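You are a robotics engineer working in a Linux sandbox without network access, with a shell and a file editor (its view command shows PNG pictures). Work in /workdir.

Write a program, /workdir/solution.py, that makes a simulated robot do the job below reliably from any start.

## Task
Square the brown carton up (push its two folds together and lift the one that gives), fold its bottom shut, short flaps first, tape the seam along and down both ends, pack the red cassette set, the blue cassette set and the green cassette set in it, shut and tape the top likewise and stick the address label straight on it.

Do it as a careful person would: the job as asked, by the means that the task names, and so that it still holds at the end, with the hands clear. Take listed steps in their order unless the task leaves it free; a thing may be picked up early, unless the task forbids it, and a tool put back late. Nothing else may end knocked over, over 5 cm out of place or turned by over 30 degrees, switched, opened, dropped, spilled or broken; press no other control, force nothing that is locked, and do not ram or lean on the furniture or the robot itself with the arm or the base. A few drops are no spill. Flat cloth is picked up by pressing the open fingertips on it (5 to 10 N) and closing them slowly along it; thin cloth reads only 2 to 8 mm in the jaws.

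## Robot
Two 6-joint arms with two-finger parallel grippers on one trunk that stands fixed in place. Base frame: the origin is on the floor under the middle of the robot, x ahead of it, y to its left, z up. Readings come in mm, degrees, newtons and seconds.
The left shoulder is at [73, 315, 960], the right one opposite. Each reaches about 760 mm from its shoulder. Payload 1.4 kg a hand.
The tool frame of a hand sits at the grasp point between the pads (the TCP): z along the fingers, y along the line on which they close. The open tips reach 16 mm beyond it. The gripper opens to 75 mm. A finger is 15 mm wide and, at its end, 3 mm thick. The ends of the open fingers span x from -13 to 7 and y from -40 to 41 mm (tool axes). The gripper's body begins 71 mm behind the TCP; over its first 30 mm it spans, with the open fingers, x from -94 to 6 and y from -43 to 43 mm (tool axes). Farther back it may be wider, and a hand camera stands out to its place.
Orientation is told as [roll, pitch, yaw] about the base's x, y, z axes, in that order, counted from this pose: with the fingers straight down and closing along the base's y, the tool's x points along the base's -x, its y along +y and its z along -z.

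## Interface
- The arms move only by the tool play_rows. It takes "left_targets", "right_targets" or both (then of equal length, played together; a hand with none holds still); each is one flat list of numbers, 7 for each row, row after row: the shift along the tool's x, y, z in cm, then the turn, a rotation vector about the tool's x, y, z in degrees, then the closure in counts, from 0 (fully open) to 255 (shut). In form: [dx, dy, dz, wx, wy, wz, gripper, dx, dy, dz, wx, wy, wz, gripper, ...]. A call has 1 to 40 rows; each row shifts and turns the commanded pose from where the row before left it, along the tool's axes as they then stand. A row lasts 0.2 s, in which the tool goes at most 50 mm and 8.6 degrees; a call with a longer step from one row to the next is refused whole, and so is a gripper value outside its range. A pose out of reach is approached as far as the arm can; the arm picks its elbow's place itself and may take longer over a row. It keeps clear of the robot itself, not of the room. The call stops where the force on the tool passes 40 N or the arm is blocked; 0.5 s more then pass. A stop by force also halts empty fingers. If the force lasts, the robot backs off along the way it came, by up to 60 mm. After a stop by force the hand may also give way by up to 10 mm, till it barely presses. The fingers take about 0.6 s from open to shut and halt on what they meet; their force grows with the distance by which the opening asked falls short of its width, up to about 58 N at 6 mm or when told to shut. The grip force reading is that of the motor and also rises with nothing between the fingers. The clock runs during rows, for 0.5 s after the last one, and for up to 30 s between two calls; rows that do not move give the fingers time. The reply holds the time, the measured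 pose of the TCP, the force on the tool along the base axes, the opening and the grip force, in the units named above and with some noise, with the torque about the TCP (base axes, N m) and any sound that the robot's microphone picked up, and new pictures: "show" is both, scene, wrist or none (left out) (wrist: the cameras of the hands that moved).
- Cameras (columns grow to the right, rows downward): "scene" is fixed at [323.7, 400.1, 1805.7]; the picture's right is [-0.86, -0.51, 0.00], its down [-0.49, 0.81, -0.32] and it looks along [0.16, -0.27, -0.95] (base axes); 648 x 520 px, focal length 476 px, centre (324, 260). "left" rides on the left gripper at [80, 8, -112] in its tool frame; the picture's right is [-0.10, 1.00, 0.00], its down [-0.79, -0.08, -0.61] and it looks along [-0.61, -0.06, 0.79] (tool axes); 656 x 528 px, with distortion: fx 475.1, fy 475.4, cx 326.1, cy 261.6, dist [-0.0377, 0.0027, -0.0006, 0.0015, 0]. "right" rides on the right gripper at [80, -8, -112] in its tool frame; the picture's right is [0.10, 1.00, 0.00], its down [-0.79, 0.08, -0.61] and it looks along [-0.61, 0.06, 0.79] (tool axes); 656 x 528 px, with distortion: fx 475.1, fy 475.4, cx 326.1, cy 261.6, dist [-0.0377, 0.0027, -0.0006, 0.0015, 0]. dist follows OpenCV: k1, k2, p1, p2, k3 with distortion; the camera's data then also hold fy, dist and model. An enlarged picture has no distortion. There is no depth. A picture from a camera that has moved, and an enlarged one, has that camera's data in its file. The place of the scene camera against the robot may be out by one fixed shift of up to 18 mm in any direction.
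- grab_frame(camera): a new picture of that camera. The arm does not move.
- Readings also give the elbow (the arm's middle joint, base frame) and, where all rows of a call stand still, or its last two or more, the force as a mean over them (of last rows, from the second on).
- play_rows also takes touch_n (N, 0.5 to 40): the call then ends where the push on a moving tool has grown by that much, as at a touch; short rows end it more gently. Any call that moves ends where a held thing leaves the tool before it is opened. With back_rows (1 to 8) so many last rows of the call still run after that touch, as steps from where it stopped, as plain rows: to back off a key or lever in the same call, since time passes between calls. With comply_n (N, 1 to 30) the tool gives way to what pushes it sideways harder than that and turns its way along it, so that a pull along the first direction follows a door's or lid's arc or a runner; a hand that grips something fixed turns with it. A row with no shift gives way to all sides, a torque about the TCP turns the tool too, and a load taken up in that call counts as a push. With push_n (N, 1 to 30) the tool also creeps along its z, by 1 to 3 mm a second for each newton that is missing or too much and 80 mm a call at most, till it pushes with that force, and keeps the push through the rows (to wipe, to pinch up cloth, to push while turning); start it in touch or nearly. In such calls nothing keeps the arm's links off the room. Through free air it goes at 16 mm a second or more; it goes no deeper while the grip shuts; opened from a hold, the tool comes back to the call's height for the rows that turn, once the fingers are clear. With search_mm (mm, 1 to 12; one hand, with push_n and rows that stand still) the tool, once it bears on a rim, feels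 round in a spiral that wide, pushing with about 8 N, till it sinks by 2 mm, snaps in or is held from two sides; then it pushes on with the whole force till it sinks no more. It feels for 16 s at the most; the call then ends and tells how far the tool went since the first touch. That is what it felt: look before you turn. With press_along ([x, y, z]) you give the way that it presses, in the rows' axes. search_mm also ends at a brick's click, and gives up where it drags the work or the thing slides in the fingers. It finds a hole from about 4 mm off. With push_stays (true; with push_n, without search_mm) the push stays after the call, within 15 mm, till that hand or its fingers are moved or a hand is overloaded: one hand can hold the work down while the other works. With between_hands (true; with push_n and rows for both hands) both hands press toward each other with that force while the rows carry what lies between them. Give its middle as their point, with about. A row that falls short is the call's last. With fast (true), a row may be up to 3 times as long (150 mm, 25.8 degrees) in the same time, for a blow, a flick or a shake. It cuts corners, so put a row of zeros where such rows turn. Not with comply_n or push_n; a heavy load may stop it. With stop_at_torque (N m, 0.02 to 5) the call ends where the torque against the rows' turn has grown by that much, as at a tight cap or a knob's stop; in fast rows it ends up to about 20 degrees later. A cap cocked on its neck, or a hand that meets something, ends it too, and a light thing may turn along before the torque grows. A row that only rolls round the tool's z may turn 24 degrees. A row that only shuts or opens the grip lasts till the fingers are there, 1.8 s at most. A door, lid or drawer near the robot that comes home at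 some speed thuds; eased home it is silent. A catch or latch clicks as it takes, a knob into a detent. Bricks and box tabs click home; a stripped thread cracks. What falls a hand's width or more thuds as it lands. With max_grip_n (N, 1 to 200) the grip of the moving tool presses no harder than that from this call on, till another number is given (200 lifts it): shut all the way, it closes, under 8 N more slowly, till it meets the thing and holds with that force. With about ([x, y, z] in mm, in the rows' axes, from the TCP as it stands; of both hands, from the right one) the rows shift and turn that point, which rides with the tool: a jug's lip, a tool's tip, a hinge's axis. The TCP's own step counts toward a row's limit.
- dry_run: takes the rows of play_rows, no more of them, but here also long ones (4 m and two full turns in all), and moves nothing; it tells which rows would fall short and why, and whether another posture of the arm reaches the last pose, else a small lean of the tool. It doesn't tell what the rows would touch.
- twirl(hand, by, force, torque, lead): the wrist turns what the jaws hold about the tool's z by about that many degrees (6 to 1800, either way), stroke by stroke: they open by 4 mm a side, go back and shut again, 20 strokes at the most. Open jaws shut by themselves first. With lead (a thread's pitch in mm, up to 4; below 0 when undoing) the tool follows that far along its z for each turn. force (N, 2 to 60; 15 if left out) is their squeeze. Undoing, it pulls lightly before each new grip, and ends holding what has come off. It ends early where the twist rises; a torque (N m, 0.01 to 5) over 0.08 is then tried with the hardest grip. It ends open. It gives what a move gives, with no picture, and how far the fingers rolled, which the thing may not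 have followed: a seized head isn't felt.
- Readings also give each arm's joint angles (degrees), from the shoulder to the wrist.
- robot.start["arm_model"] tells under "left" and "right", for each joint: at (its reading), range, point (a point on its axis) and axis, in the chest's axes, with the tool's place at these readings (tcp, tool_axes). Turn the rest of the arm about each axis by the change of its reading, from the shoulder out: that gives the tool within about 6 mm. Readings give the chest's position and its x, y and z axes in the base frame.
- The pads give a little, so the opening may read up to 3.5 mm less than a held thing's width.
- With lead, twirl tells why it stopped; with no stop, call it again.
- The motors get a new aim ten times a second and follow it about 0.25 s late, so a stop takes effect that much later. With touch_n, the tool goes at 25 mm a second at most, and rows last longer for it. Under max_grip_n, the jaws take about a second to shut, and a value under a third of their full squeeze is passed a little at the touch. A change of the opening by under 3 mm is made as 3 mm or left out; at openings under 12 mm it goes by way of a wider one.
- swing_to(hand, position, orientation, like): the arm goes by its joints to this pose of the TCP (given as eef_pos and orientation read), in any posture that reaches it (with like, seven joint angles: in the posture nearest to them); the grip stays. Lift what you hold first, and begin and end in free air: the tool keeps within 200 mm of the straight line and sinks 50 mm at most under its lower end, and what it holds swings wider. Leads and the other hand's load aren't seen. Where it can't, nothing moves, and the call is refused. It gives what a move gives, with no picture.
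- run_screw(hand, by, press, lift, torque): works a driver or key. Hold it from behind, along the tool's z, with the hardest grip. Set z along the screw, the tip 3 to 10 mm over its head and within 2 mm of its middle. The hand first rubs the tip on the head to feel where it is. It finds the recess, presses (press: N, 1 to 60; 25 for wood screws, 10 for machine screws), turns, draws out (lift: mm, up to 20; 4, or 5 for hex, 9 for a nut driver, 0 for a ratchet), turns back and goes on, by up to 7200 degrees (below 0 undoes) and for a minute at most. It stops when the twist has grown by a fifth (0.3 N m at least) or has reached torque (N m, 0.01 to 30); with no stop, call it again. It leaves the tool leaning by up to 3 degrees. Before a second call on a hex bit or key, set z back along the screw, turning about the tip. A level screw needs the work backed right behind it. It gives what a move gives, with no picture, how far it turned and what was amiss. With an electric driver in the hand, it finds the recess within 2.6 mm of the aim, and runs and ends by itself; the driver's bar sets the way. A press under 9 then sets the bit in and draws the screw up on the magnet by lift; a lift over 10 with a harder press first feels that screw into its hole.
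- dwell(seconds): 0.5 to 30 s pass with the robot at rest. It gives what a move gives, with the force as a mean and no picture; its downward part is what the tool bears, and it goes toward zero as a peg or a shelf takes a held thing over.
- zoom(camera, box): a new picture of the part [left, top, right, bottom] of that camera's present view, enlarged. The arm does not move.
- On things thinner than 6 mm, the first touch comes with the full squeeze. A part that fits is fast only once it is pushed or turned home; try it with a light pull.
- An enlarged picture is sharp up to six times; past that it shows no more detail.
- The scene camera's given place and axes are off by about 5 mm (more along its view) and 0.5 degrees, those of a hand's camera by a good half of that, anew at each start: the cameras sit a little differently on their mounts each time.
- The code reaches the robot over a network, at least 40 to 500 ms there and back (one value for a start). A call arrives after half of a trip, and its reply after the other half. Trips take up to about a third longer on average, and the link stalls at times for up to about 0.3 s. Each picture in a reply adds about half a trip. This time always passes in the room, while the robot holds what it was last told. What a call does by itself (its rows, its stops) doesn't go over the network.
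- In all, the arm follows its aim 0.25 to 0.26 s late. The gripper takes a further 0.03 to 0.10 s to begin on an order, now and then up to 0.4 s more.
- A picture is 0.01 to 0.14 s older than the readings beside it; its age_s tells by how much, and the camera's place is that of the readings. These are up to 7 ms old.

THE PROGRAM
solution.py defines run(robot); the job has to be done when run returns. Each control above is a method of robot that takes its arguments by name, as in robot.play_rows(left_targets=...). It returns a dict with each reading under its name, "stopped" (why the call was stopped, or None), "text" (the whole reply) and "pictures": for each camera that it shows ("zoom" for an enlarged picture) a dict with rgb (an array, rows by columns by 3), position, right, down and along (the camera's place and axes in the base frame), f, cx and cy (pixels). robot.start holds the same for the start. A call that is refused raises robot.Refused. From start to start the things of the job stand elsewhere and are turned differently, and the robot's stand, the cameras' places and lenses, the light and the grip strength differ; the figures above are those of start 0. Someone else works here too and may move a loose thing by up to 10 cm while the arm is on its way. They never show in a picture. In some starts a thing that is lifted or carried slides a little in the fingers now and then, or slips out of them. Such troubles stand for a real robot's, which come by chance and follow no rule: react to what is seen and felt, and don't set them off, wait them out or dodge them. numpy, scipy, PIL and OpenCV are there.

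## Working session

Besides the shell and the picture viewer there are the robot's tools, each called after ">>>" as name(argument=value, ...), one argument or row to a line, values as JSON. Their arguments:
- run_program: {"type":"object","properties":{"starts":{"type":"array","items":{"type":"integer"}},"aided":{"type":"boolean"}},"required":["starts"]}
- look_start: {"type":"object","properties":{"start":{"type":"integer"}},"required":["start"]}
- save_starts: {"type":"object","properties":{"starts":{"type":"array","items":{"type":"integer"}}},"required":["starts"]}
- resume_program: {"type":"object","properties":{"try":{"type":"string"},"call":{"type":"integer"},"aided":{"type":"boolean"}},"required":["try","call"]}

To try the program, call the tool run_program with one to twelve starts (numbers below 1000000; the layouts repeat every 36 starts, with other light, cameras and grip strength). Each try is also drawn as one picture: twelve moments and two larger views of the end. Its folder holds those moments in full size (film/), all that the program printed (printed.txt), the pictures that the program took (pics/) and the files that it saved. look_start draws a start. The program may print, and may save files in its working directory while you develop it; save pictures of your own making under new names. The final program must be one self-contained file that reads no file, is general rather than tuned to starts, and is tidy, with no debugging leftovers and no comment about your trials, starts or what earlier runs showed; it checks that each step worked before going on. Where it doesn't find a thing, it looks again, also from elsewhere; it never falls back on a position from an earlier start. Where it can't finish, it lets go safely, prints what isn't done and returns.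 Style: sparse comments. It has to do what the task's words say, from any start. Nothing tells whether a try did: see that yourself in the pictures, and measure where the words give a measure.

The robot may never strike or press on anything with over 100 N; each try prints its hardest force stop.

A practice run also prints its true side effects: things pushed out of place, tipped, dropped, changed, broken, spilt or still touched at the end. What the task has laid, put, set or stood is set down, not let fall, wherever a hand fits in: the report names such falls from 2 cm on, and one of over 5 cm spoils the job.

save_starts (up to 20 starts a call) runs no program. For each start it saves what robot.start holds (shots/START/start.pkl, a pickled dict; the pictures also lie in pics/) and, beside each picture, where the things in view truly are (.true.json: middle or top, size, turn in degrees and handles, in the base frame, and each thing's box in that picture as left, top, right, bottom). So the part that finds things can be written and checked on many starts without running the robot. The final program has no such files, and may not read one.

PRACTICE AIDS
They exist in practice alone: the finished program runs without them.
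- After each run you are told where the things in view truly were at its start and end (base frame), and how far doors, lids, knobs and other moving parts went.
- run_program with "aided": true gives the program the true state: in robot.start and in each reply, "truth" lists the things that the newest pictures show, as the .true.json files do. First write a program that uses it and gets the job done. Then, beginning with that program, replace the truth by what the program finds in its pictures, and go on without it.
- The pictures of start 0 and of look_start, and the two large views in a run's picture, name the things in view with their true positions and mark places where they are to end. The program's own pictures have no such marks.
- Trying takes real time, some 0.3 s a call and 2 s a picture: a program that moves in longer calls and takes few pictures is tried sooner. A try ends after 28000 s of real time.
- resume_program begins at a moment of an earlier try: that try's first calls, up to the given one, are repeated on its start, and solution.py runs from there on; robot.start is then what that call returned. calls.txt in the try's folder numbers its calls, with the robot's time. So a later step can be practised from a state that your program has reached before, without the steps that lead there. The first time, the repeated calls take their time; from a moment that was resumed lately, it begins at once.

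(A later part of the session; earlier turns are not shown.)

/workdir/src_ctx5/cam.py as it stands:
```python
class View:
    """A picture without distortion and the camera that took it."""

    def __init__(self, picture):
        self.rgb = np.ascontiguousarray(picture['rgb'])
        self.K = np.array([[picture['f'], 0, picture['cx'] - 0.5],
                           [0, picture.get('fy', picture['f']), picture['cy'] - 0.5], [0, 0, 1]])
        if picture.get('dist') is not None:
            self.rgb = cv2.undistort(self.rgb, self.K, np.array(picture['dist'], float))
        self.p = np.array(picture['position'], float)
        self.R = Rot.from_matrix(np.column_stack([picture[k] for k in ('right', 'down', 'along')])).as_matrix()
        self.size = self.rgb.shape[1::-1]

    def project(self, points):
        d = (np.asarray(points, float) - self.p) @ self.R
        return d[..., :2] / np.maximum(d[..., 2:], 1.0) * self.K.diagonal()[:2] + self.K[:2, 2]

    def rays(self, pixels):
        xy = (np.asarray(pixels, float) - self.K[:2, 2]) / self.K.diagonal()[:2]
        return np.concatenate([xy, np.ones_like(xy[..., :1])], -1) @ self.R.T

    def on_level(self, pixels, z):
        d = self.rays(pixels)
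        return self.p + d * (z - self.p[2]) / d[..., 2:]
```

```bash
cd /workdir; cat src/kin.py src/space.py src/cam.py src/box.py
```

```text
import itertools

import cv2
import numpy as np
from scipy import linalg, ndimage, sparse
from scipy.optimize import least_squares
from scipy.spatial.transform import Rotation as Rot

X, Y, Z = np.eye(3)
SIDES = ('left', 'right')
OTHER = {'left': 'right', 'right': 'left'}
SIGN = {'left': -1.0, 'right': 1.0}
DOWN = np.diag([-1.0, 1.0, -1.0])
AHEAD = np.array([[0, 0, 1.0], [0, 1, 0], [-1, 0, 0]])
LIMITS = np.array([[-148, 173], [-88, 118], [2, 175], [-88, 88], [2, 178], [-118, 118]], float)
UPPER, FORE, FORE_ANGLE = 264.0, np.hypot(245, 60), np.arctan2(60, 245)
TIP = np.array([0, 0, 16.0])
TABLE = 740.0
STIFFNESS = np.array([360, 400, 400, 14, 13.5, 14])
FLEX = np.array([0, 0.12, 0, 0.42, 0.7, 0.5])
HAND_WEIGHT = 9.0 * Z, np.array([-30, 0, -100.0])
READ_FOOT = {side: np.array([60, -300 * SIGN[side], 960]) for side in SIDES}
FOOT_AXES = Rot.from_euler('y', -0.55, degrees=True).as_matrix()
# The survey corrects these: where each arm's foot truly is, and the error of each joint's reading.
FOOT = dict(READ_FOOT)
ZERO = {side: np.zeros(6) for side in SIDES}


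def vec(*v):
    return np.array(v, float)


def norm(v):
    return np.linalg.norm(v, axis=-1)


def unit(v):
    return np.asarray(v, float) / norm(v)[..., None]


def sin(deg):
    return np.sin(np.radians(deg))


def cos(deg):
    return np.cos(np.radians(deg))


def heading(deg):
    return vec(cos(deg), sin(deg), 0)


def bearing(v):
    return np.degrees(np.arctan2(v[1], v[0]))


def wrap(deg, period=360.0):
    return (deg + period / 2) % period - period / 2


def rot(axis, deg):
    """Rotation matrix, or a stack of them for an array of angles."""
    k = np.cross(np.eye(3), unit(axis))
    deg = np.asarray(deg, float)[..., None, None]
    return np.eye(3) + sin(deg) * k + (1 - cos(deg)) * (k @ k)


def rotvec(R):
    return np.degrees(Rot.from_matrix(R).as_rotvec())


def from_rotvec(w):
    return Rot.from_rotvec(np.radians(w)).as_matrix()


def from_rpy(rpy):
    return Rot.from_euler('xyz', rpy, degrees=True).as_matrix() @ DOWN


def frame(z, y):
    """Tool axes with the fingers along z, closing as nearly as can be along y."""
    z = unit(z)
    y = unit(y - z * (z @ y))
    return np.column_stack([np.cross(y, z), y, z])


def forward(side, q):
    """TCP, tool axes and the (origin, axes) of upper arm, forearm and wrist, for one or many postures."""
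    s, q = SIGN[side], np.moveaxis(np.asarray(q, float), -1, 0)
    R0 = FOOT_AXES @ rot(Z, s * q[0])
    shoulder = FOOT[side] + R0 @ vec(20, 0, 0)
    R1 = R0 @ rot(Y, q[1])
    elbow = shoulder + R1 @ vec(0, 0, UPPER)
    R2 = R1 @ rot(Y, q[2] - 90)
    wrist = elbow + R2 @ vec(245, 0, 60)
    R3 = R2 @ rot(Y, q[3])
    R5 = R3 @ rot(Z, -s * (q[4] - 90)) @ rot(X, s * q[5])
    tcp = wrist + R3 @ vec(74, 0, 0) + R5 @ vec(166.3, 0, -44)
    return tcp, R5 @ AHEAD, ((shoulder, R1), (elbow, R2), (wrist, R3))


def inverse(side, p, R):
    """Joint angles for one or many poses, and the degrees left to the nearest limit."""
    s = SIGN[side]
    x, y, z = np.moveaxis((p - R @ vec(44, 0, 166.3) - FOOT[side]) @ FOOT_AXES, -1, 0)
    azimuth = np.degrees(np.arctan2(y, x))
    M = rot(Z, -azimuth) @ FOOT_AXES.T @ R @ AHEAD.T
    pitch = wrap(np.degrees(np.arctan2(-M[..., 2, 0], M[..., 0, 0])) - 60) + 60
    yaw = np.degrees(np.arcsin(np.clip(M[..., 1, 0], -1, 1)))
    M = rot(Z, -yaw) @ rot(Y, -pitch) @ M
    roll = np.degrees(np.arctan2(M[..., 2, 1], M[..., 1, 1]))
    r, h = np.hypot(x, y) - 20 - 74 * cos(pitch), z + 74 * sin(pitch)
    d = np.hypot(r, h)
    bend = np.arccos(np.clip((d * d - UPPER ** 2 - FORE ** 2) / (2 * UPPER * FORE), -1, 1))
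    lean = np.degrees(np.arctan2(r, h) - np.arctan2(FORE * np.sin(bend), UPPER + FORE * np.cos(bend)))
    elbow = np.degrees(bend + FORE_ANGLE)
    q = np.stack([s * azimuth, lean, elbow, pitch - lean - elbow + 90, 90 - s * yaw, s * roll], -1)
    room = np.minimum(q - ZERO[side] - LIMITS[:, 0], LIMITS[:, 1] + ZERO[side] - q).min(-1)
    return q, np.minimum(room, (UPPER + FORE - d) / 2)


def read_joints(side, p, R):
    """The joints' readings that go with a pose as the robot tells it."""
    return inverse(side, FOOT[side] + FOOT_AXES @ (p - READ_FOOT[side]), FOOT_AXES @ R)[0]


def read_pose(side, q):
    """The pose that the robot tells for these readings of its joints."""
    p, R, _ = forward(side, q)
    return READ_FOOT[side] + (p - FOOT[side]) @ FOOT_AXES, FOOT_AXES.T @ R


def jacobian(side, q):
    """Shift in mm and turn in degrees of the tool for each degree of each joint."""
    p, R, _ = forward(side, np.vstack([q, q + 0.01 * np.eye(6)]))
    return np.hstack([p[1:] - p[0], rotvec(R[1:] @ R[0].T)]).T / 0.01


def torques(side, q, force, at):
    """The joints' torques with which the tool's point at pushes with force."""
    return jacobian(side, q).T @ np.concatenate([np.degrees(force), np.cross(forward(side, q)[1] @ at, force)]) / 1000


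def yielding(side, q, force, at):
    """By how many degrees the soft joints give way under that push."""
    return np.degrees(torques(side, q, force, at) / STIFFNESS)


def droop(side, q, weight=None):
    """What weight bends the joints by beyond their readings."""
    return -FLEX * sum(torques(side, q, *w) for w in (HAND_WEIGHT, weight) if w is not None)


def braced(side, p, R, force, at=TIP):
    """The pose to ask for so that the soft joints hold the tool at (p, R) while its point at pushes with force."""
    q = inverse(side, p, R)[0]
    return forward(side, q + yielding(side, q, force, at))[:2]
# Balls (x, y, z, radius) that cover the arm's links, the hand and one finger.
LINK_BALLS = (
    np.array([(0, 0, z, 42) for z in (70, 135, 200, 264)], float),
    np.array([(x, 0, 60, r) for x, r in ((40, 40), (90, 34), (140, 32), (190, 34), (245, 44))], float),
    np.array([(40, 0, 0, 34), (74, 0, 38, 34), (74, 0, 62, 32)], float))
HAND_BALLS = np.array([(x, y, -78, 14) for x in (-83, -57, -31, -5) for y in (-31, 0, 31)]
                      + [(-85, 0, -102, 14), (-44, 0, -112, 30), (-44, 0, -140, 30), (-44, 0, -168, 34)]
                      + [(x, 0, -126, 9) for x in (5, 25, 45, 65)] + [(88, 0, -123, 21)], float)
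FINGER_BALLS = np.array([(1, 1, 12, 4), (2, 2, -3, 4), (-16, 2, -3, 4), (0, 5, -25, 6), (-16, 5, -25, 6),
                         (-34, 5, -25, 6), (-3, 10, -50, 10), (-27, 10, -50, 10), (-52, 10, -50, 10),
                         (-84, 10, -61, 10)], float)
FINGER_HULL = np.array([(6, 1.5, 14, 1), (-5, 1.5, 14, 1)] + [(x, y, -70, 1) for x in (6, -94) for y in (0, 22)], float)


class Block:
    """A box with its middle, its axes and its full size."""

    def __init__(self, middle, axes, size):
        self.middle, self.size = np.array(middle, float), np.array(size, float)
        self.axes = rot(Z, axes) if np.isscalar(axes) else axes

    def distance(self, points):
        d = np.abs((points - self.middle) @ self.axes) - self.size / 2
        return norm(np.maximum(d, 0)) + np.minimum(d.max(-1), 0)


def place_balls(balls, p, R):
    centres = p[..., None, :] + balls[:, :3] @ np.swapaxes(R, -1, -2)
    return np.concatenate([centres, np.broadcast_to(balls[:, 3:], centres.shape[:-1] + (1,))], -1)


def arm_balls(side, q, width, load=None, tips=True):
    """Balls round the arm in postures q; without tips the finger ends are left out."""
    p, R, links = forward(side, q)
    finger = FINGER_BALLS[0 if tips else 3:] + vec(0, width / 2, 0, 0)
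    hand = [HAND_BALLS, finger, finger * vec(1, -1, 1, 1)] + ([] if load is None else [load])
    parts = [place_balls(b, *link) for b, link in zip(LINK_BALLS, links)]
    return np.concatenate(parts + [place_balls(np.concatenate(hand), p, R)], -2)


def arm_solids(side, q, width, load=None):
    """Groups of balls whose hulls cover the arm, for what it hides from a camera."""
    p, R, links = forward(side, q)
    finger = FINGER_HULL + vec(0, width / 2, 0, 0)
    hand = [HAND_BALLS[:13], HAND_BALLS[13:16], HAND_BALLS[16:], finger, finger * vec(1, -1, 1, 1)] + ([] if load is None else [load])
    return [place_balls(b, *link) for b, link in zip(LINK_BALLS, links)] + [place_balls(b, p, R) for b in hand]


def gap(balls, blocks):
    """The least distance between the balls and the blocks."""
    least = np.full(balls.shape[:-2], 1e3)
    for block in blocks:
        least = np.minimum(least, (block.distance(balls[..., :3]) - balls[..., 3]).min(-1))
    return least


def gap_between(a, b):
    """The least distance between two arms; the robot wants more room round the links than round the hands."""
    ra, rb = (c[..., 3] + 9 * (np.arange(c.shape[-2]) < 12) for c in (a, b))
    return (norm(a[..., :, None, :3] - b[..., None, :, :3]) - ra[..., :, None] - rb[..., None, :]).min((-1, -2))


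TABLE_TOP = Block((600, 0, TABLE - 50), 0, (1200, 2400, 100))
ROBOT_BODY = [Block((0, 0, 870), 0, (330, 900, 50)), Block((0, 0, 1200), 0, (70, 70, 700)),
              Block((0, 0, 1620), 0, (260, 420, 220))]


def hand(azimuth, tilt, roll=0.0):
    """Tool axes: fingers lean from straight down toward azimuth, then the hand rolls about them."""
    return rot(Z, azimuth) @ rot(Y, -np.asarray(tilt, float)) @ DOWN @ rot(Z, roll)


def hands(azimuths, tilts, rolls):
    return hand(*np.array(list(itertools.product(azimuths, tilts, rolls)), float).T)


def easel(foot, yaw, width=425.0):
    """The leaning leaflet and its stand; foot is the middle of its lower edge, which runs along yaw."""
    back = np.cross(heading(yaw), Z)
    back *= np.sign(back[0])
    axes = frame(Z * cos(30) + back * sin(30), back)
    return Block(vec(*foot[:2], TABLE) + axes @ vec(0, 60, 140), axes, (width, 125, 325))
# Hue, half its width, least and most saturation, least and most brightness, all against the table's grey.
COLOURS = {'red': (-8, 17, 0.25, 9, -2.2, 9), 'green': (-143, 25, 0.2, 9, -1.8, 9), 'blue': (120, 25, 0.25, 9, -1.6, 9),
           'card': (-58, 13, 0.22, 0.75, -1.4, 9), 'tape': (-66, 12, 0.68, 9, -1.7, 9),
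           'dark': (0, 999, -9, 0.35, -9, -0.7), 'paper': (0, 999, -9, 0.2, -0.3, 9)}


def within(x, low, high, soft):
    return np.clip(np.minimum(x - low, high - x) / soft + 0.5, 0, 1)


class View:
    """A picture without distortion and the camera that took it."""

    def __init__(self, picture, source):
        self.source, self.rgb = source, np.ascontiguousarray(picture['rgb'])
        self.K = np.array([[picture['f'], 0, picture['cx'] - 0.5],
                           [0, picture.get('fy', picture['f']), picture['cy'] - 0.5], [0, 0, 1]])
        if picture.get('dist') is not None:
            self.rgb = cv2.undistort(self.rgb, self.K, np.array(picture['dist'], float))
        self.p = np.array(picture['position'], float)
        self.R = Rot.from_matrix(np.column_stack([picture[k] for k in ('right', 'down', 'along')])).as_matrix()

    def reset(self, white):
        self.free = np.pad(np.ones(np.subtract(self.rgb.shape[:2], 8), np.float32), 4)
        self.white, self.masks = white, {}

    def project(self, points):
        d = (np.asarray(points, float) - self.p) @ self.R
        return d[..., :2] / np.maximum(d[..., 2:], 1e-3) * self.K.diagonal()[:2] + self.K[:2, 2]

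    def rays(self, pixels):
        xy = (np.asarray(pixels, float) - self.K[:2, 2]) / self.K.diagonal()[:2]
        return np.concatenate([xy, np.ones_like(xy[..., :1])], -1) @ self.R.T

    def sample(self, image, points):
        """The image's values at a grid of points in space; zero outside the picture."""
        return cv2.remap(image, np.clip(self.project(points), -9, 9999).astype(np.float32), None, cv2.INTER_LINEAR)

    def hide(self, balls):
        """Marks the part of the picture that a solid round these balls covers."""
        balls = balls[(balls[:, :3] - self.p) @ self.R[:, 2] > balls[:, 3] / 2 + 8]
        if len(balls):
            ring = rot(Z, np.arange(0, 360, 30)) @ X @ self.R.T
            pixels = self.project(balls[:, None, :3] + ring * (balls[:, 3:, None] * 1.1 + 2)).reshape(-1, 2)
            cv2.fillConvexPoly(self.free, cv2.convexHull(np.clip(pixels, -2e4, 2e4).astype(np.int32)), 0)

    def tones(self):
        return np.log((cv2.GaussianBlur(self.rgb.astype(np.float32), (0, 0), 0.8) + 8) / (self.white + 8).astype(np.float32))

    def mask(self, colour):
        """How well each pixel has that colour, from 0 to 1."""
        if colour not in self.masks:
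            r, g, b = np.moveaxis(self.tones(), -1, 0)
            hue, width, pale, rich, dim, bright = COLOURS[colour]
            self.masks[colour] = (within(wrap(np.degrees(np.arctan2(b - g, r - g)) - hue), -width, width, 8)
                                  * within(np.hypot(r - g, b - g), pale, rich, 0.12) * within(g, dim, bright, 0.3))
        return self.masks[colour]
LENGTH, WIDTH, DEPTH, FLAP = 200.0, 140.0, 96.0, 72.0
SHORT, LONG = [(0, 1), (0, -1)], [(1, 1), (1, -1)]
FLAPS = SHORT + LONG
CASSETTE = vec(112, 37, 72)


class Carton:
    """The carton: its middle, its axes (along its length, across it, out of the end being worked on),
    the angle between its walls and the angles by which the flaps of that end and of the other are folded in."""

    def __init__(self, middle, axes, shear=90.0, folds=(0, 0, 0, 0), under=(0, 0, 0, 0)):
        self.middle, self.shear = np.array(middle, float), shear
        self.axes = rot(Z, axes) if np.isscalar(axes) else axes
        self.folds, self.under = np.array(folds, float), np.array(under, float)

    def but(self, **changes):
        return Carton(**{**vars(self), **changes})

    def at(self, *local):
        return self.middle + self.axes @ vec(*local)

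    def wall(self, flap):
        """The middle of a wall (axis, sign) and its outward normal."""
        (axis, sign), c, s = flap, cos(self.shear), sin(self.shear)
        out = self.axes @ (Y if axis else vec(s, -c, 0)) * sign
        return self.at(*(vec(c, s, 0) * WIDTH if axis else X * LENGTH) * sign / 2) + 2 * out, out

    def flap_axes(self, flap, angle, end=1):
        """Outward, along the crease and toward the free edge, for a flap folded in by angle."""
        out, up = self.wall(flap)[1], self.axes[:, 2] * end
        crease = np.cross(up, out)
        return rot(crease, -np.asarray(angle, float)) @ np.column_stack([out, crease, up])

    def on_flap(self, flap, angle, radius, along=0.0, off=0.0, end=1):
        hinge = self.wall(flap)[0] + self.axes[:, 2] * (44, 48)[flap[0]] * end
        local = np.stack(np.broadcast_arrays(off, along, radius), -1)[..., None]
        return hinge + (self.flap_axes(flap, angle, end) @ local)[..., 0]

    def flap(self, flap, angle=None, end=1):
        angle = (self.folds if end > 0 else self.under)[FLAPS.index(flap)] if angle is None else angle
        middle = self.on_flap(flap, angle, FLAP / 2, end=end)
        return Block(middle[..., None, :] if np.ndim(angle) else middle, self.flap_axes(flap, angle, end), (3, (134, 196)[flap[0]], FLAP))

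    def walls(self):
        return [Block(self.wall(f)[0], self.flap_axes(f, 0), ((3, WIDTH, 88), (3, LENGTH, DEPTH))[f[0]]) for f in FLAPS]

    def plates(self):
        return self.walls() + [self.flap(f, end=end) for end in (1, -1) for f in FLAPS]

    def body(self, above=0.0, below=FLAP):
        size = LENGTH + 8 + WIDTH * abs(cos(self.shear)), WIDTH * sin(self.shear) + 8, DEPTH + above + below
        return Block(self.at(0, 0, (above - below) / 2), self.axes, size)


def lying(x, y, yaw, shear=2.0, lift=0.0):
    """The carton on its front wall, whose middle is at (x, y), with its bottom as the end being worked on."""
    u = heading(yaw)
    middle = vec(x, y, TABLE + lift + 3.7 + WIDTH / 2 * sin(shear)) + u * WIDTH / 2 * cos(shear)
    return Carton(middle, np.column_stack([u, Z, np.cross(u, Z)]), shear)


def cassette(x, y, yaw, lift=0.0):
    return Block((x, y, TABLE + lift + CASSETTE[2] / 2), yaw, CASSETTE)
```

```bash
cd /workdir; cat src/motion.py src/eyes.py
```

```text
class Trouble(Exception):
    """A step did not work."""


def glide(a, b, speed=30.0, turn=6.0, about=None, steps=None):
    """Poses along the straight way from pose a to pose b; about is the tool point that goes straight."""
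    about = np.zeros(3) if about is None else about
    w = rotvec(a[1].T @ b[1])
    pa, pb = a[0] + a[1] @ about, b[0] + b[1] @ about
    far = max(np.linalg.norm(pb - pa), np.linalg.norm(b[0] - a[0]))
    n = steps or int(max(1, np.ceil(far / speed), np.ceil(np.linalg.norm(w) / turn)))
    path = []
    for t in np.arange(1, n + 1) / n:
        R = a[1] @ from_rotvec(w * t)
        path.append((pa + (pb - pa) * t - R @ about, R))
    return path


def repeated(Rs, count):
    return np.repeat(Rs[:, None], count, 1)


class Arms:
    """Keeps the commanded poses of both hands and plays paths on them."""

    def __init__(self, robot):
        self.robot = robot
        self.reply = robot.start
        self.trim = {s: np.zeros(6) for s in SIDES}
        self.weight = {s: None for s in SIDES}
        self.aim = {s: self.pose(s) for s in SIDES}
        self.command = {s: self.told(s) for s in SIDES}
        self.closure = {s: 0 if self.opening(s) > 70 else 255 for s in SIDES}
        self.load = {s: None for s in SIDES}
        self.random = np.random.default_rng(0)

    def resume(self):
        """Takes the hands' aims from where they are."""
        self.aim = {s: self.pose(s) for s in SIDES}

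    def told(self, side):
        return np.array(self.reply[side + '_eef_pos']), from_rpy(self.reply[side + '_orientation'])

    def joints(self, side):
        """The true angles of the joints."""
        q = read_joints(side, *self.told(side)) + ZERO[side]
        return q + droop(side, q, self.weight[side])

    def pose(self, side):
        return forward(side, self.joints(side))[:2]

    def opening(self, side):
        return self.reply[side + '_opening']

    def force(self, side):
        return np.array(self.reply.get(side + '_mean force', self.reply[side + '_wrist_force']))

    def borne(self, side, p, R, *closure):
        """The pose to ask for so that the hand with its load comes to (p, R)."""
        q = inverse(side, p, R)[0]
        sag = 0 if self.weight[side] is None else yielding(side, q, *self.weight[side])
        return *read_pose(side, q - droop(side, q, self.weight[side]) - ZERO[side] + sag + self.trim[side]), *closure

    def rows(self, side, path):
        p0, R0 = self.command[side]
        rows = []
        for p, R, *closure in path:
            if closure:
                self.closure[side] = closure[0]
            rows += [*(R0.T @ (p - p0) / 10), *rotvec(R0.T @ R), self.closure[side]]
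            p0, R0 = p, R
        return [float(v) for v in rows]

    def refine(self, paths):
        """Splits the steps that are too long for one row."""
        fine, last = {s: [] for s in paths}, dict(self.command)
        for row in zip(*paths.values()):
            steps = max(len(glide(last[s], pose, 48, 8.3)) for s, pose in zip(paths, row))
            for s, pose in zip(paths, row):
                fine[s] += glide(last[s], pose, steps=steps)[:-1] + [pose]
                last[s] = pose
        return fine

    def play(self, paths, **options):
        """Plays {side: poses} together; returns why it stopped early, or None."""
        count = max(len(p) for p in paths.values())
        paths = {s: list(p) + [p[-1] if p else self.aim[s]] * (count - len(p)) for s, p in paths.items()}
        fine = self.refine({s: [self.borne(s, *pose) for pose in p] for s, p in paths.items()})
        for first in range(0, len(next(iter(fine.values()))), 40):
            part = {s: p[first:first + 40] for s, p in fine.items()}
            targets = {s + '_targets': self.rows(s, p) for s, p in part.items()}
            self.reply = self.robot.play_rows(**targets, **options)
            stopped = self.reply['stopped'] or ('out of reach' in self.reply['text'] and 'out of reach')
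            for s, p in part.items():
                self.command[s] = self.told(s) if stopped else p[-1][:2]
                self.aim[s] = self.pose(s) if stopped else paths[s][-1][:2]
            if self.reply['stopped']:
                self.command = {s: self.told(s) for s in SIDES}
            if stopped:
                print('STOP', self.reply['time'], self.reply['text'][-300:].replace('\n', ' '))
                return stopped
        return None

    def level(self, side):
        """In free air: trims the joints until they read as they are meant to."""
        for _ in range(2):
            self.trim[side] = self.trim[side] + self.posture(side) - self.joints(side)
            self.play({side: [self.aim[side]] * 2})

    def move(self, side, p, R=None, speed=30.0, turn=6.0, about=None, rest=0, **options):
        goal = (np.array(p, float), self.aim[side][1] if R is None else R)
        return self.play({side: glide(self.aim[side], goal, speed, turn, about) + [goal] * rest}, **options)

    def shift(self, side, d, **options):
        return self.move(side, self.aim[side][0] + d, **options)

    def grip(self, side, width, **options):
        self.closure[side] = int(np.clip(255 * (1 - width / 75), 0, 255))
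        self.play({side: [self.aim[side]]}, **options)
        return self.opening(side)

    def posture(self, side):
        return inverse(side, *self.aim[side])[0]

    def width(self, side):
        return max(self.opening(side), 75 * (1 - self.closure[side] / 255))

    def balls(self, side):
        return arm_balls(side, self.posture(side), self.width(side), self.load[side])

    def clearance(self, side, q, blocks, other=True):
        balls = arm_balls(side, q, self.width(side), self.load[side])
        clear = np.minimum(gap(balls, blocks), gap(balls[..., 4:, :], ROBOT_BODY))
        return np.minimum(clear, gap_between(balls, self.balls(OTHER[side]))) if other else clear

    def route(self, side, goal, blocks, margin=25.0):
        """Postures from here to the goal between which the joints can turn evenly without a knock."""
        start = self.posture(side)
        ends = np.clip(self.clearance(side, np.array([start, goal]), blocks) - 3, -50, margin)
        tcp = forward(side, np.array([start, goal]))[0]

        def free(a, b):
            q = np.linspace(a, b, int(np.abs(a - b).max() / 2.5) + 2)
            p = forward(side, q)[0]
            need = np.minimum(margin, (ends + 0.2 * norm(p[:, None] - tcp)).min(-1))
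            return (self.clearance(side, q, blocks) >= need).all()

        if free(start, goal):
            return [start, goal]
        trees = [[start]], [[goal]]
        for pose, tree in zip((self.aim[side], forward(side, goal)), trees):
            for d in (Z * 60, Z * 150, pose[1][:, 2] * -80, pose[1][:, 2] * -80 + Z * 80):
                q, room = inverse(side, pose[0] + d, pose[1])
                if room > 1 and free(tree[0][0], q):
                    tree.append([tree[0][0], q])
        pairs = sorted(itertools.product(*trees), key=lambda t: len(t[0]) + len(t[1]))
        for a, b in pairs:
            if free(a[-1], b[-1]):
                return a + b[::-1]
        for attempt in range(400):
            q = (start + goal) / 2 + vec(0, -20, -10, 0, 0, 0) + self.random.normal(0, 12 + attempt / 10, 6)
            q = np.clip(q, LIMITS[:, 0] + 8, LIMITS[:, 1] - 8)
            q[2] = max(q[2], 35)
            if self.clearance(side, q, blocks) < margin or norm(inverse(side, *forward(side, q)[:2])[0] - q) > 1:
                continue
            reached = []
            for tree in trees:
                branch = next((b for b in tree[:12] if free(b[-1], q)), None)
                if branch is not None:
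                    reached.append(branch)
                    tree.append(branch + [q])
            if len(reached) == 2:
                return reached[0] + [q] + reached[1][::-1]
        raise Trouble(f'no free way for the {side} arm')

    def travel_path(self, side, p, R, blocks, speed=42.0, turn=7.5, margin=25.0):
        goal, room = inverse(side, np.array(p, float), R)
        if room < 0 or self.clearance(side, goal, blocks) < -3:
            raise Trouble(f'the {side} arm cannot get to its place')
        stops = self.route(side, goal, blocks, margin)
        q = np.concatenate([np.linspace(a, b, 60) for a, b in zip(stops, stops[1:])])
        ps, Rs, _ = forward(side, q)
        cost = np.maximum.reduce([norm(np.diff(ps, axis=0)) / speed, np.abs(np.diff(q, axis=0)).max(-1) / 12,
                                  norm(rotvec(np.swapaxes(Rs[:-1], 1, 2) @ Rs[1:])) / turn])
        cost = np.concatenate([[0], np.cumsum(cost + 1e-6)])
        at = np.linspace(0, cost[-1], int(cost[-1]) + 2)[1:]
        at = np.insert(at, -1, at[-1] - 0.3 * at[0])
        return list(zip(*forward(side, np.column_stack([np.interp(at, cost, j) for j in q.T]))[:2]))

    def travel(self, side, p, R, blocks, speed=42.0, turn=7.5, margin=25.0, **options):
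        return self.play({side: self.travel_path(side, p, R, blocks, speed, turn, margin)}, **options)

    def score(self, side, p, R, width, blocks, touched=(), other=True, load=None):
        """How good paths (last but one axis of p) are: joint room and clearance, capped where ample."""
        q, room = inverse(side, p, R)
        score = np.minimum(room.min(-1), 15) - 30 * (np.abs(np.diff(q, axis=-2)) > 120).any((-1, -2))
        for part in np.array_split(np.flatnonzero(score > 0), 1 + room.size // 400):
            balls = arm_balls(side, q[part], width, load)
            clear = np.minimum(gap(balls, blocks), gap(balls[..., 4:, :], ROBOT_BODY))
            clear = np.minimum(clear, gap(arm_balls(side, q[part], width, tips=False), touched) + 6)
            if other:
                clear = np.minimum(clear, gap_between(balls, self.balls(OTHER[side])) - 4)
            score[part] = np.minimum(score[part], clear.min(-1) * 0.75)
        return score

    def pair(self, plans, widths=(0, 0), count=30):
        """Of each hand's (scores, positions, axes), the best two paths on which the arms stay apart, and their score."""
        tops = [np.argsort(-plans[s][0])[:count] for s in SIDES]
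        left, right = (arm_balls(s, inverse(s, *(x[top, ::-max(1, x.shape[1] // 5)] for x in plans[s][1:]))[0], width)
                       for s, top, width in zip(SIDES, tops, widths))
        apart = np.array([gap_between(balls, right).min(-1) for balls in left])
        scores = [plans[s][0][top] for s, top in zip(SIDES, tops)]
        total = np.minimum(np.minimum.outer(*scores), (apart - 6) / 2)
        best = np.unravel_index(np.argmax(total + 0.05 * np.add.outer(*scores)), total.shape)
        return total[best], {s: (plans[s][1][top[i]], plans[s][2][top[i]]) for s, top, i in zip(SIDES, tops, best)}

    def lag(self, side, at=TIP):
        (p, R), (aim, axes) = self.pose(side), self.aim[side]
        return aim + axes @ at - p - R @ at

    def feel(self, side, way, far, step=5.0, at=TIP):
        """Creeps along way until the tool's point at stays behind; returns where that point is, or None."""
        free = self.lag(side, at) @ way
        for _ in range(int(np.ceil(far / step))):
            self.shift(side, way * step, speed=step / 2)
            if self.reply['stopped'] or self.lag(side, at) @ way - free > 2.5:
                p, R = self.pose(side)
                return p + R @ at
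        return None

    def park(self, side, blocks):
        self.travel(side, *forward(side, vec(-40, -5, 88, 75, 90, 0))[:2], blocks)

    def point(self, side, at=TIP):
        p, R = self.pose(side)
        return p + R @ at

    def settle(self, side, goal, at=TIP, within=0.8, mask=1.0):
        """Corrects the command until the tool's point at reads as goal."""
        for _ in range(4):
            miss = (goal - self.point(side, at)) * mask
            if norm(miss) < within:
                break
            self.shift(side, miss * min(1.0, 8 / norm(miss)), speed=4)

    def travel_both(self, goals, blocks):
        """Brings both hands to their goals, one after the other, in an order that leaves room."""
        for first in (*SIDES, None):
            if first is None:
                first = 'left'
                self.park('right', blocks)
            home = self.aim[first]
            try:
                path = self.travel_path(first, *goals[first], blocks)
                self.aim[first] = goals[first]
                self.travel_path(OTHER[first], *goals[OTHER[first]], blocks)
            except Trouble:
                continue
            finally:
                self.aim[first] = home
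            self.play({first: path})
            return self.travel(OTHER[first], *goals[OTHER[first]], blocks)
        raise Trouble('the arms cannot both get to their places')
def looking(side, target, azimuth, dip, distance, roll):
    """The hand's poses for which its camera, sighting that way, has the target in the free part of its picture."""
    s = -SIGN[side]
    mount = Rot.from_matrix(np.column_stack([vec(-0.1 * s, 1, 0), vec(-0.79, -0.08 * s, -0.61), vec(-0.61, -0.06 * s, 0.79)]))
    sight = rot(Z, azimuth) @ rot(Y, dip) @ np.column_stack([Y, Z, X])
    R = sight @ rot(Z, roll) @ rot(X, -12) @ mount.as_matrix().T
    return target - sight[..., 2] * distance[..., None] - R @ vec(80, 8 * s, -112), R


class Eyes:
    """Takes pictures and puts their cameras where they truly are."""

    def __init__(self, arms):
        self.a, self.robot = arms, arms.robot
        self.error = {source: np.zeros(6) for source in ('scene', *SIDES)}
        self.white = dict.fromkeys(self.error, vec(150, 145, 130))
        self.whole = self.scene()

    def view(self, source, picture):
        view, a = View(picture, source), self.a
        p, R = (np.zeros(3), np.eye(3)) if source == 'scene' else a.told(source)
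        view.mount = (view.p - p) @ R, R.T @ view.R
        view.arms = {s: (a.joints(s) - ZERO[s], a.opening(s), a.load[s]) for s in SIDES}
        return self.place(view)

    def place(self, view):
        error, source = self.error[view.source], view.source
        p, R = (np.zeros(3), np.eye(3)) if source == 'scene' else forward(source, view.arms[source][0] + ZERO[source])[:2]
        view.p, view.R = p + R @ (view.mount[0] + error[:3]), R @ view.mount[1] @ from_rotvec(error[3:])
        view.reset(self.white[source])
        for side, (q, width, load) in view.arms.items():
            for i, balls in enumerate(arm_solids(side, q + ZERO[side], width, load)):
                if side != source or i not in (1, 2, 4, 5):
                    view.hide(balls)
        return view

    def hand(self, side):
        self.a.reply = self.robot.dwell(seconds=0.5)
        return self.view(side, self.robot.grab_frame(camera=side)['pictures'][side])

    def scene(self, middle=None, size=420.0):
        """The fixed camera's picture, enlarged round middle."""
        if middle is None:
            return self.view('scene', self.robot.grab_frame(camera='scene')['pictures']['scene'])
        whole = self.whole
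        full = vec(*whole.rgb.shape[1::-1])
        half = full / 2 * np.clip(size * whole.K[0, 0] / norm(middle - whole.p) / full[1], 1 / 6, 0.99)
        centre = np.clip(whole.project(middle), half, full - half)
        box = [int(v) for v in (*(centre - half), *(centre + half))]
        return self.view('scene', self.robot.zoom(camera='scene', box=box)['pictures']['zoom'])

    def aim(self, side, target, blocks, azimuth, dip, distance, roll=0.0):
        """Brings a hand's camera to bear on the target, as nearly that way as the arm can."""
        a, noise = self.a, self.a.random.normal(size=(500, 4)) * np.linspace(0, 1.6, 500)[:, None]
        values = vec(azimuth, dip, distance, roll) + noise * (25, 12, 0.08 * distance, 60)
        p, R = looking(side, target, *values.T)
        good = np.flatnonzero(a.score(side, p[:, None], R[:, None], a.width(side), blocks, load=a.load[side]) > 11)
        sight = Block((self.whole.p + target) / 2, frame(target - self.whole.p, X), (150, 150, norm(target - self.whole.p)))
        hides = gap(arm_balls(side, inverse(side, p[good], R[good])[0], 0), [sight]) < 0
        for i in good[np.argsort(norm(noise[good]) + 0.8 * hides)][:4]:
            try:
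                a.travel(side, p[i], R[i], blocks)
                return
            except Trouble:
                continue

    def look(self, side, *sight, **options):
        self.aim(side, *sight, **options)
        return self.hand(side)

    def survey(self):
        """Looks at the leaflet and the table from many postures and corrects the models of arms and cameras.

        Returns the views of the table and the marks that were seen."""
        a, views, tables, middle = self.a, [], [], vec(780, -50, 890)
        room = [Block((600, 0, TABLE), 0, (1200, 2400, 190)), easel((570, 0), 90, 1200)]
        for side in SIDES:
            a.park(side, room)
        self.whole = self.scene()
        scenes = [self.whole] + [self.scene(vec(450, y, TABLE), 480) for y in (-380, 0, 380)]
        for rolls in ((-25, 25), (-130, -95, -60, -20, 20, 60, 95, 130), (-110, -40, 40, 110), (-80, 0, 80)):
            for side in SIDES:
                s = SIGN[side]
                for roll in rolls:
                    azimuth, dip, distance = a.random.uniform((-5, 8, 330), (50, 50, 560))
                    views.append(self.look(side, middle, room, azimuth * s, dip, distance, roll))
                for x, y, azimuth in ((340, 40, 45), (520, 130, 20), (520, 480, -15), (330, 380, -10)) if len(rolls) == 8 else ():
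                    tables.append(self.look(side, vec(x, -y * s, TABLE), room, azimuth * s, 72, 600))
                a.park(side, room)
            if len(rolls) == 2:
                middle = rough_middle(views, middle)
                scenes.append(self.scene(middle, 520))
                continue
            errors, marks, shares = calibrate(scenes, views + tables)
            if all(sum(n >= 15 for v, n in zip(views + tables, shares[1:]) if v.source == s) >= 8 for s in SIDES):
                break
        for source, error in errors.items():
            self.error[source] = error[:6]
        for side in SIDES:
            ZERO[side], FOOT[side] = errors[side][6:12], FOOT[side] + errors[side][12:]
        self.balance([self.place(v) for v in scenes + tables])
        a.resume()
        return [self.place(v) for v in scenes + tables], marks

    def balance(self, views):
        """Takes each camera's white from the grey table."""
        points = GROUND[40:86:3, 80:250:3]
        for source in self.white:
            seen = np.concatenate([v.sample(v.rgb, points)[v.sample(v.free, points) > 0.9] for v in views if v.source == source])
            self.white[source] = np.median(seen[seen.min(1) > 0.75 * np.percentile(seen.min(1), 85)], 0)

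    def shift(self, d, views):
        """Moves the origin of the whole model."""
        for side in SIDES:
            FOOT[side] = FOOT[side] + d
        self.error['scene'][:3] += d
        self.a.resume()
        for view in views:
            self.place(view)
```

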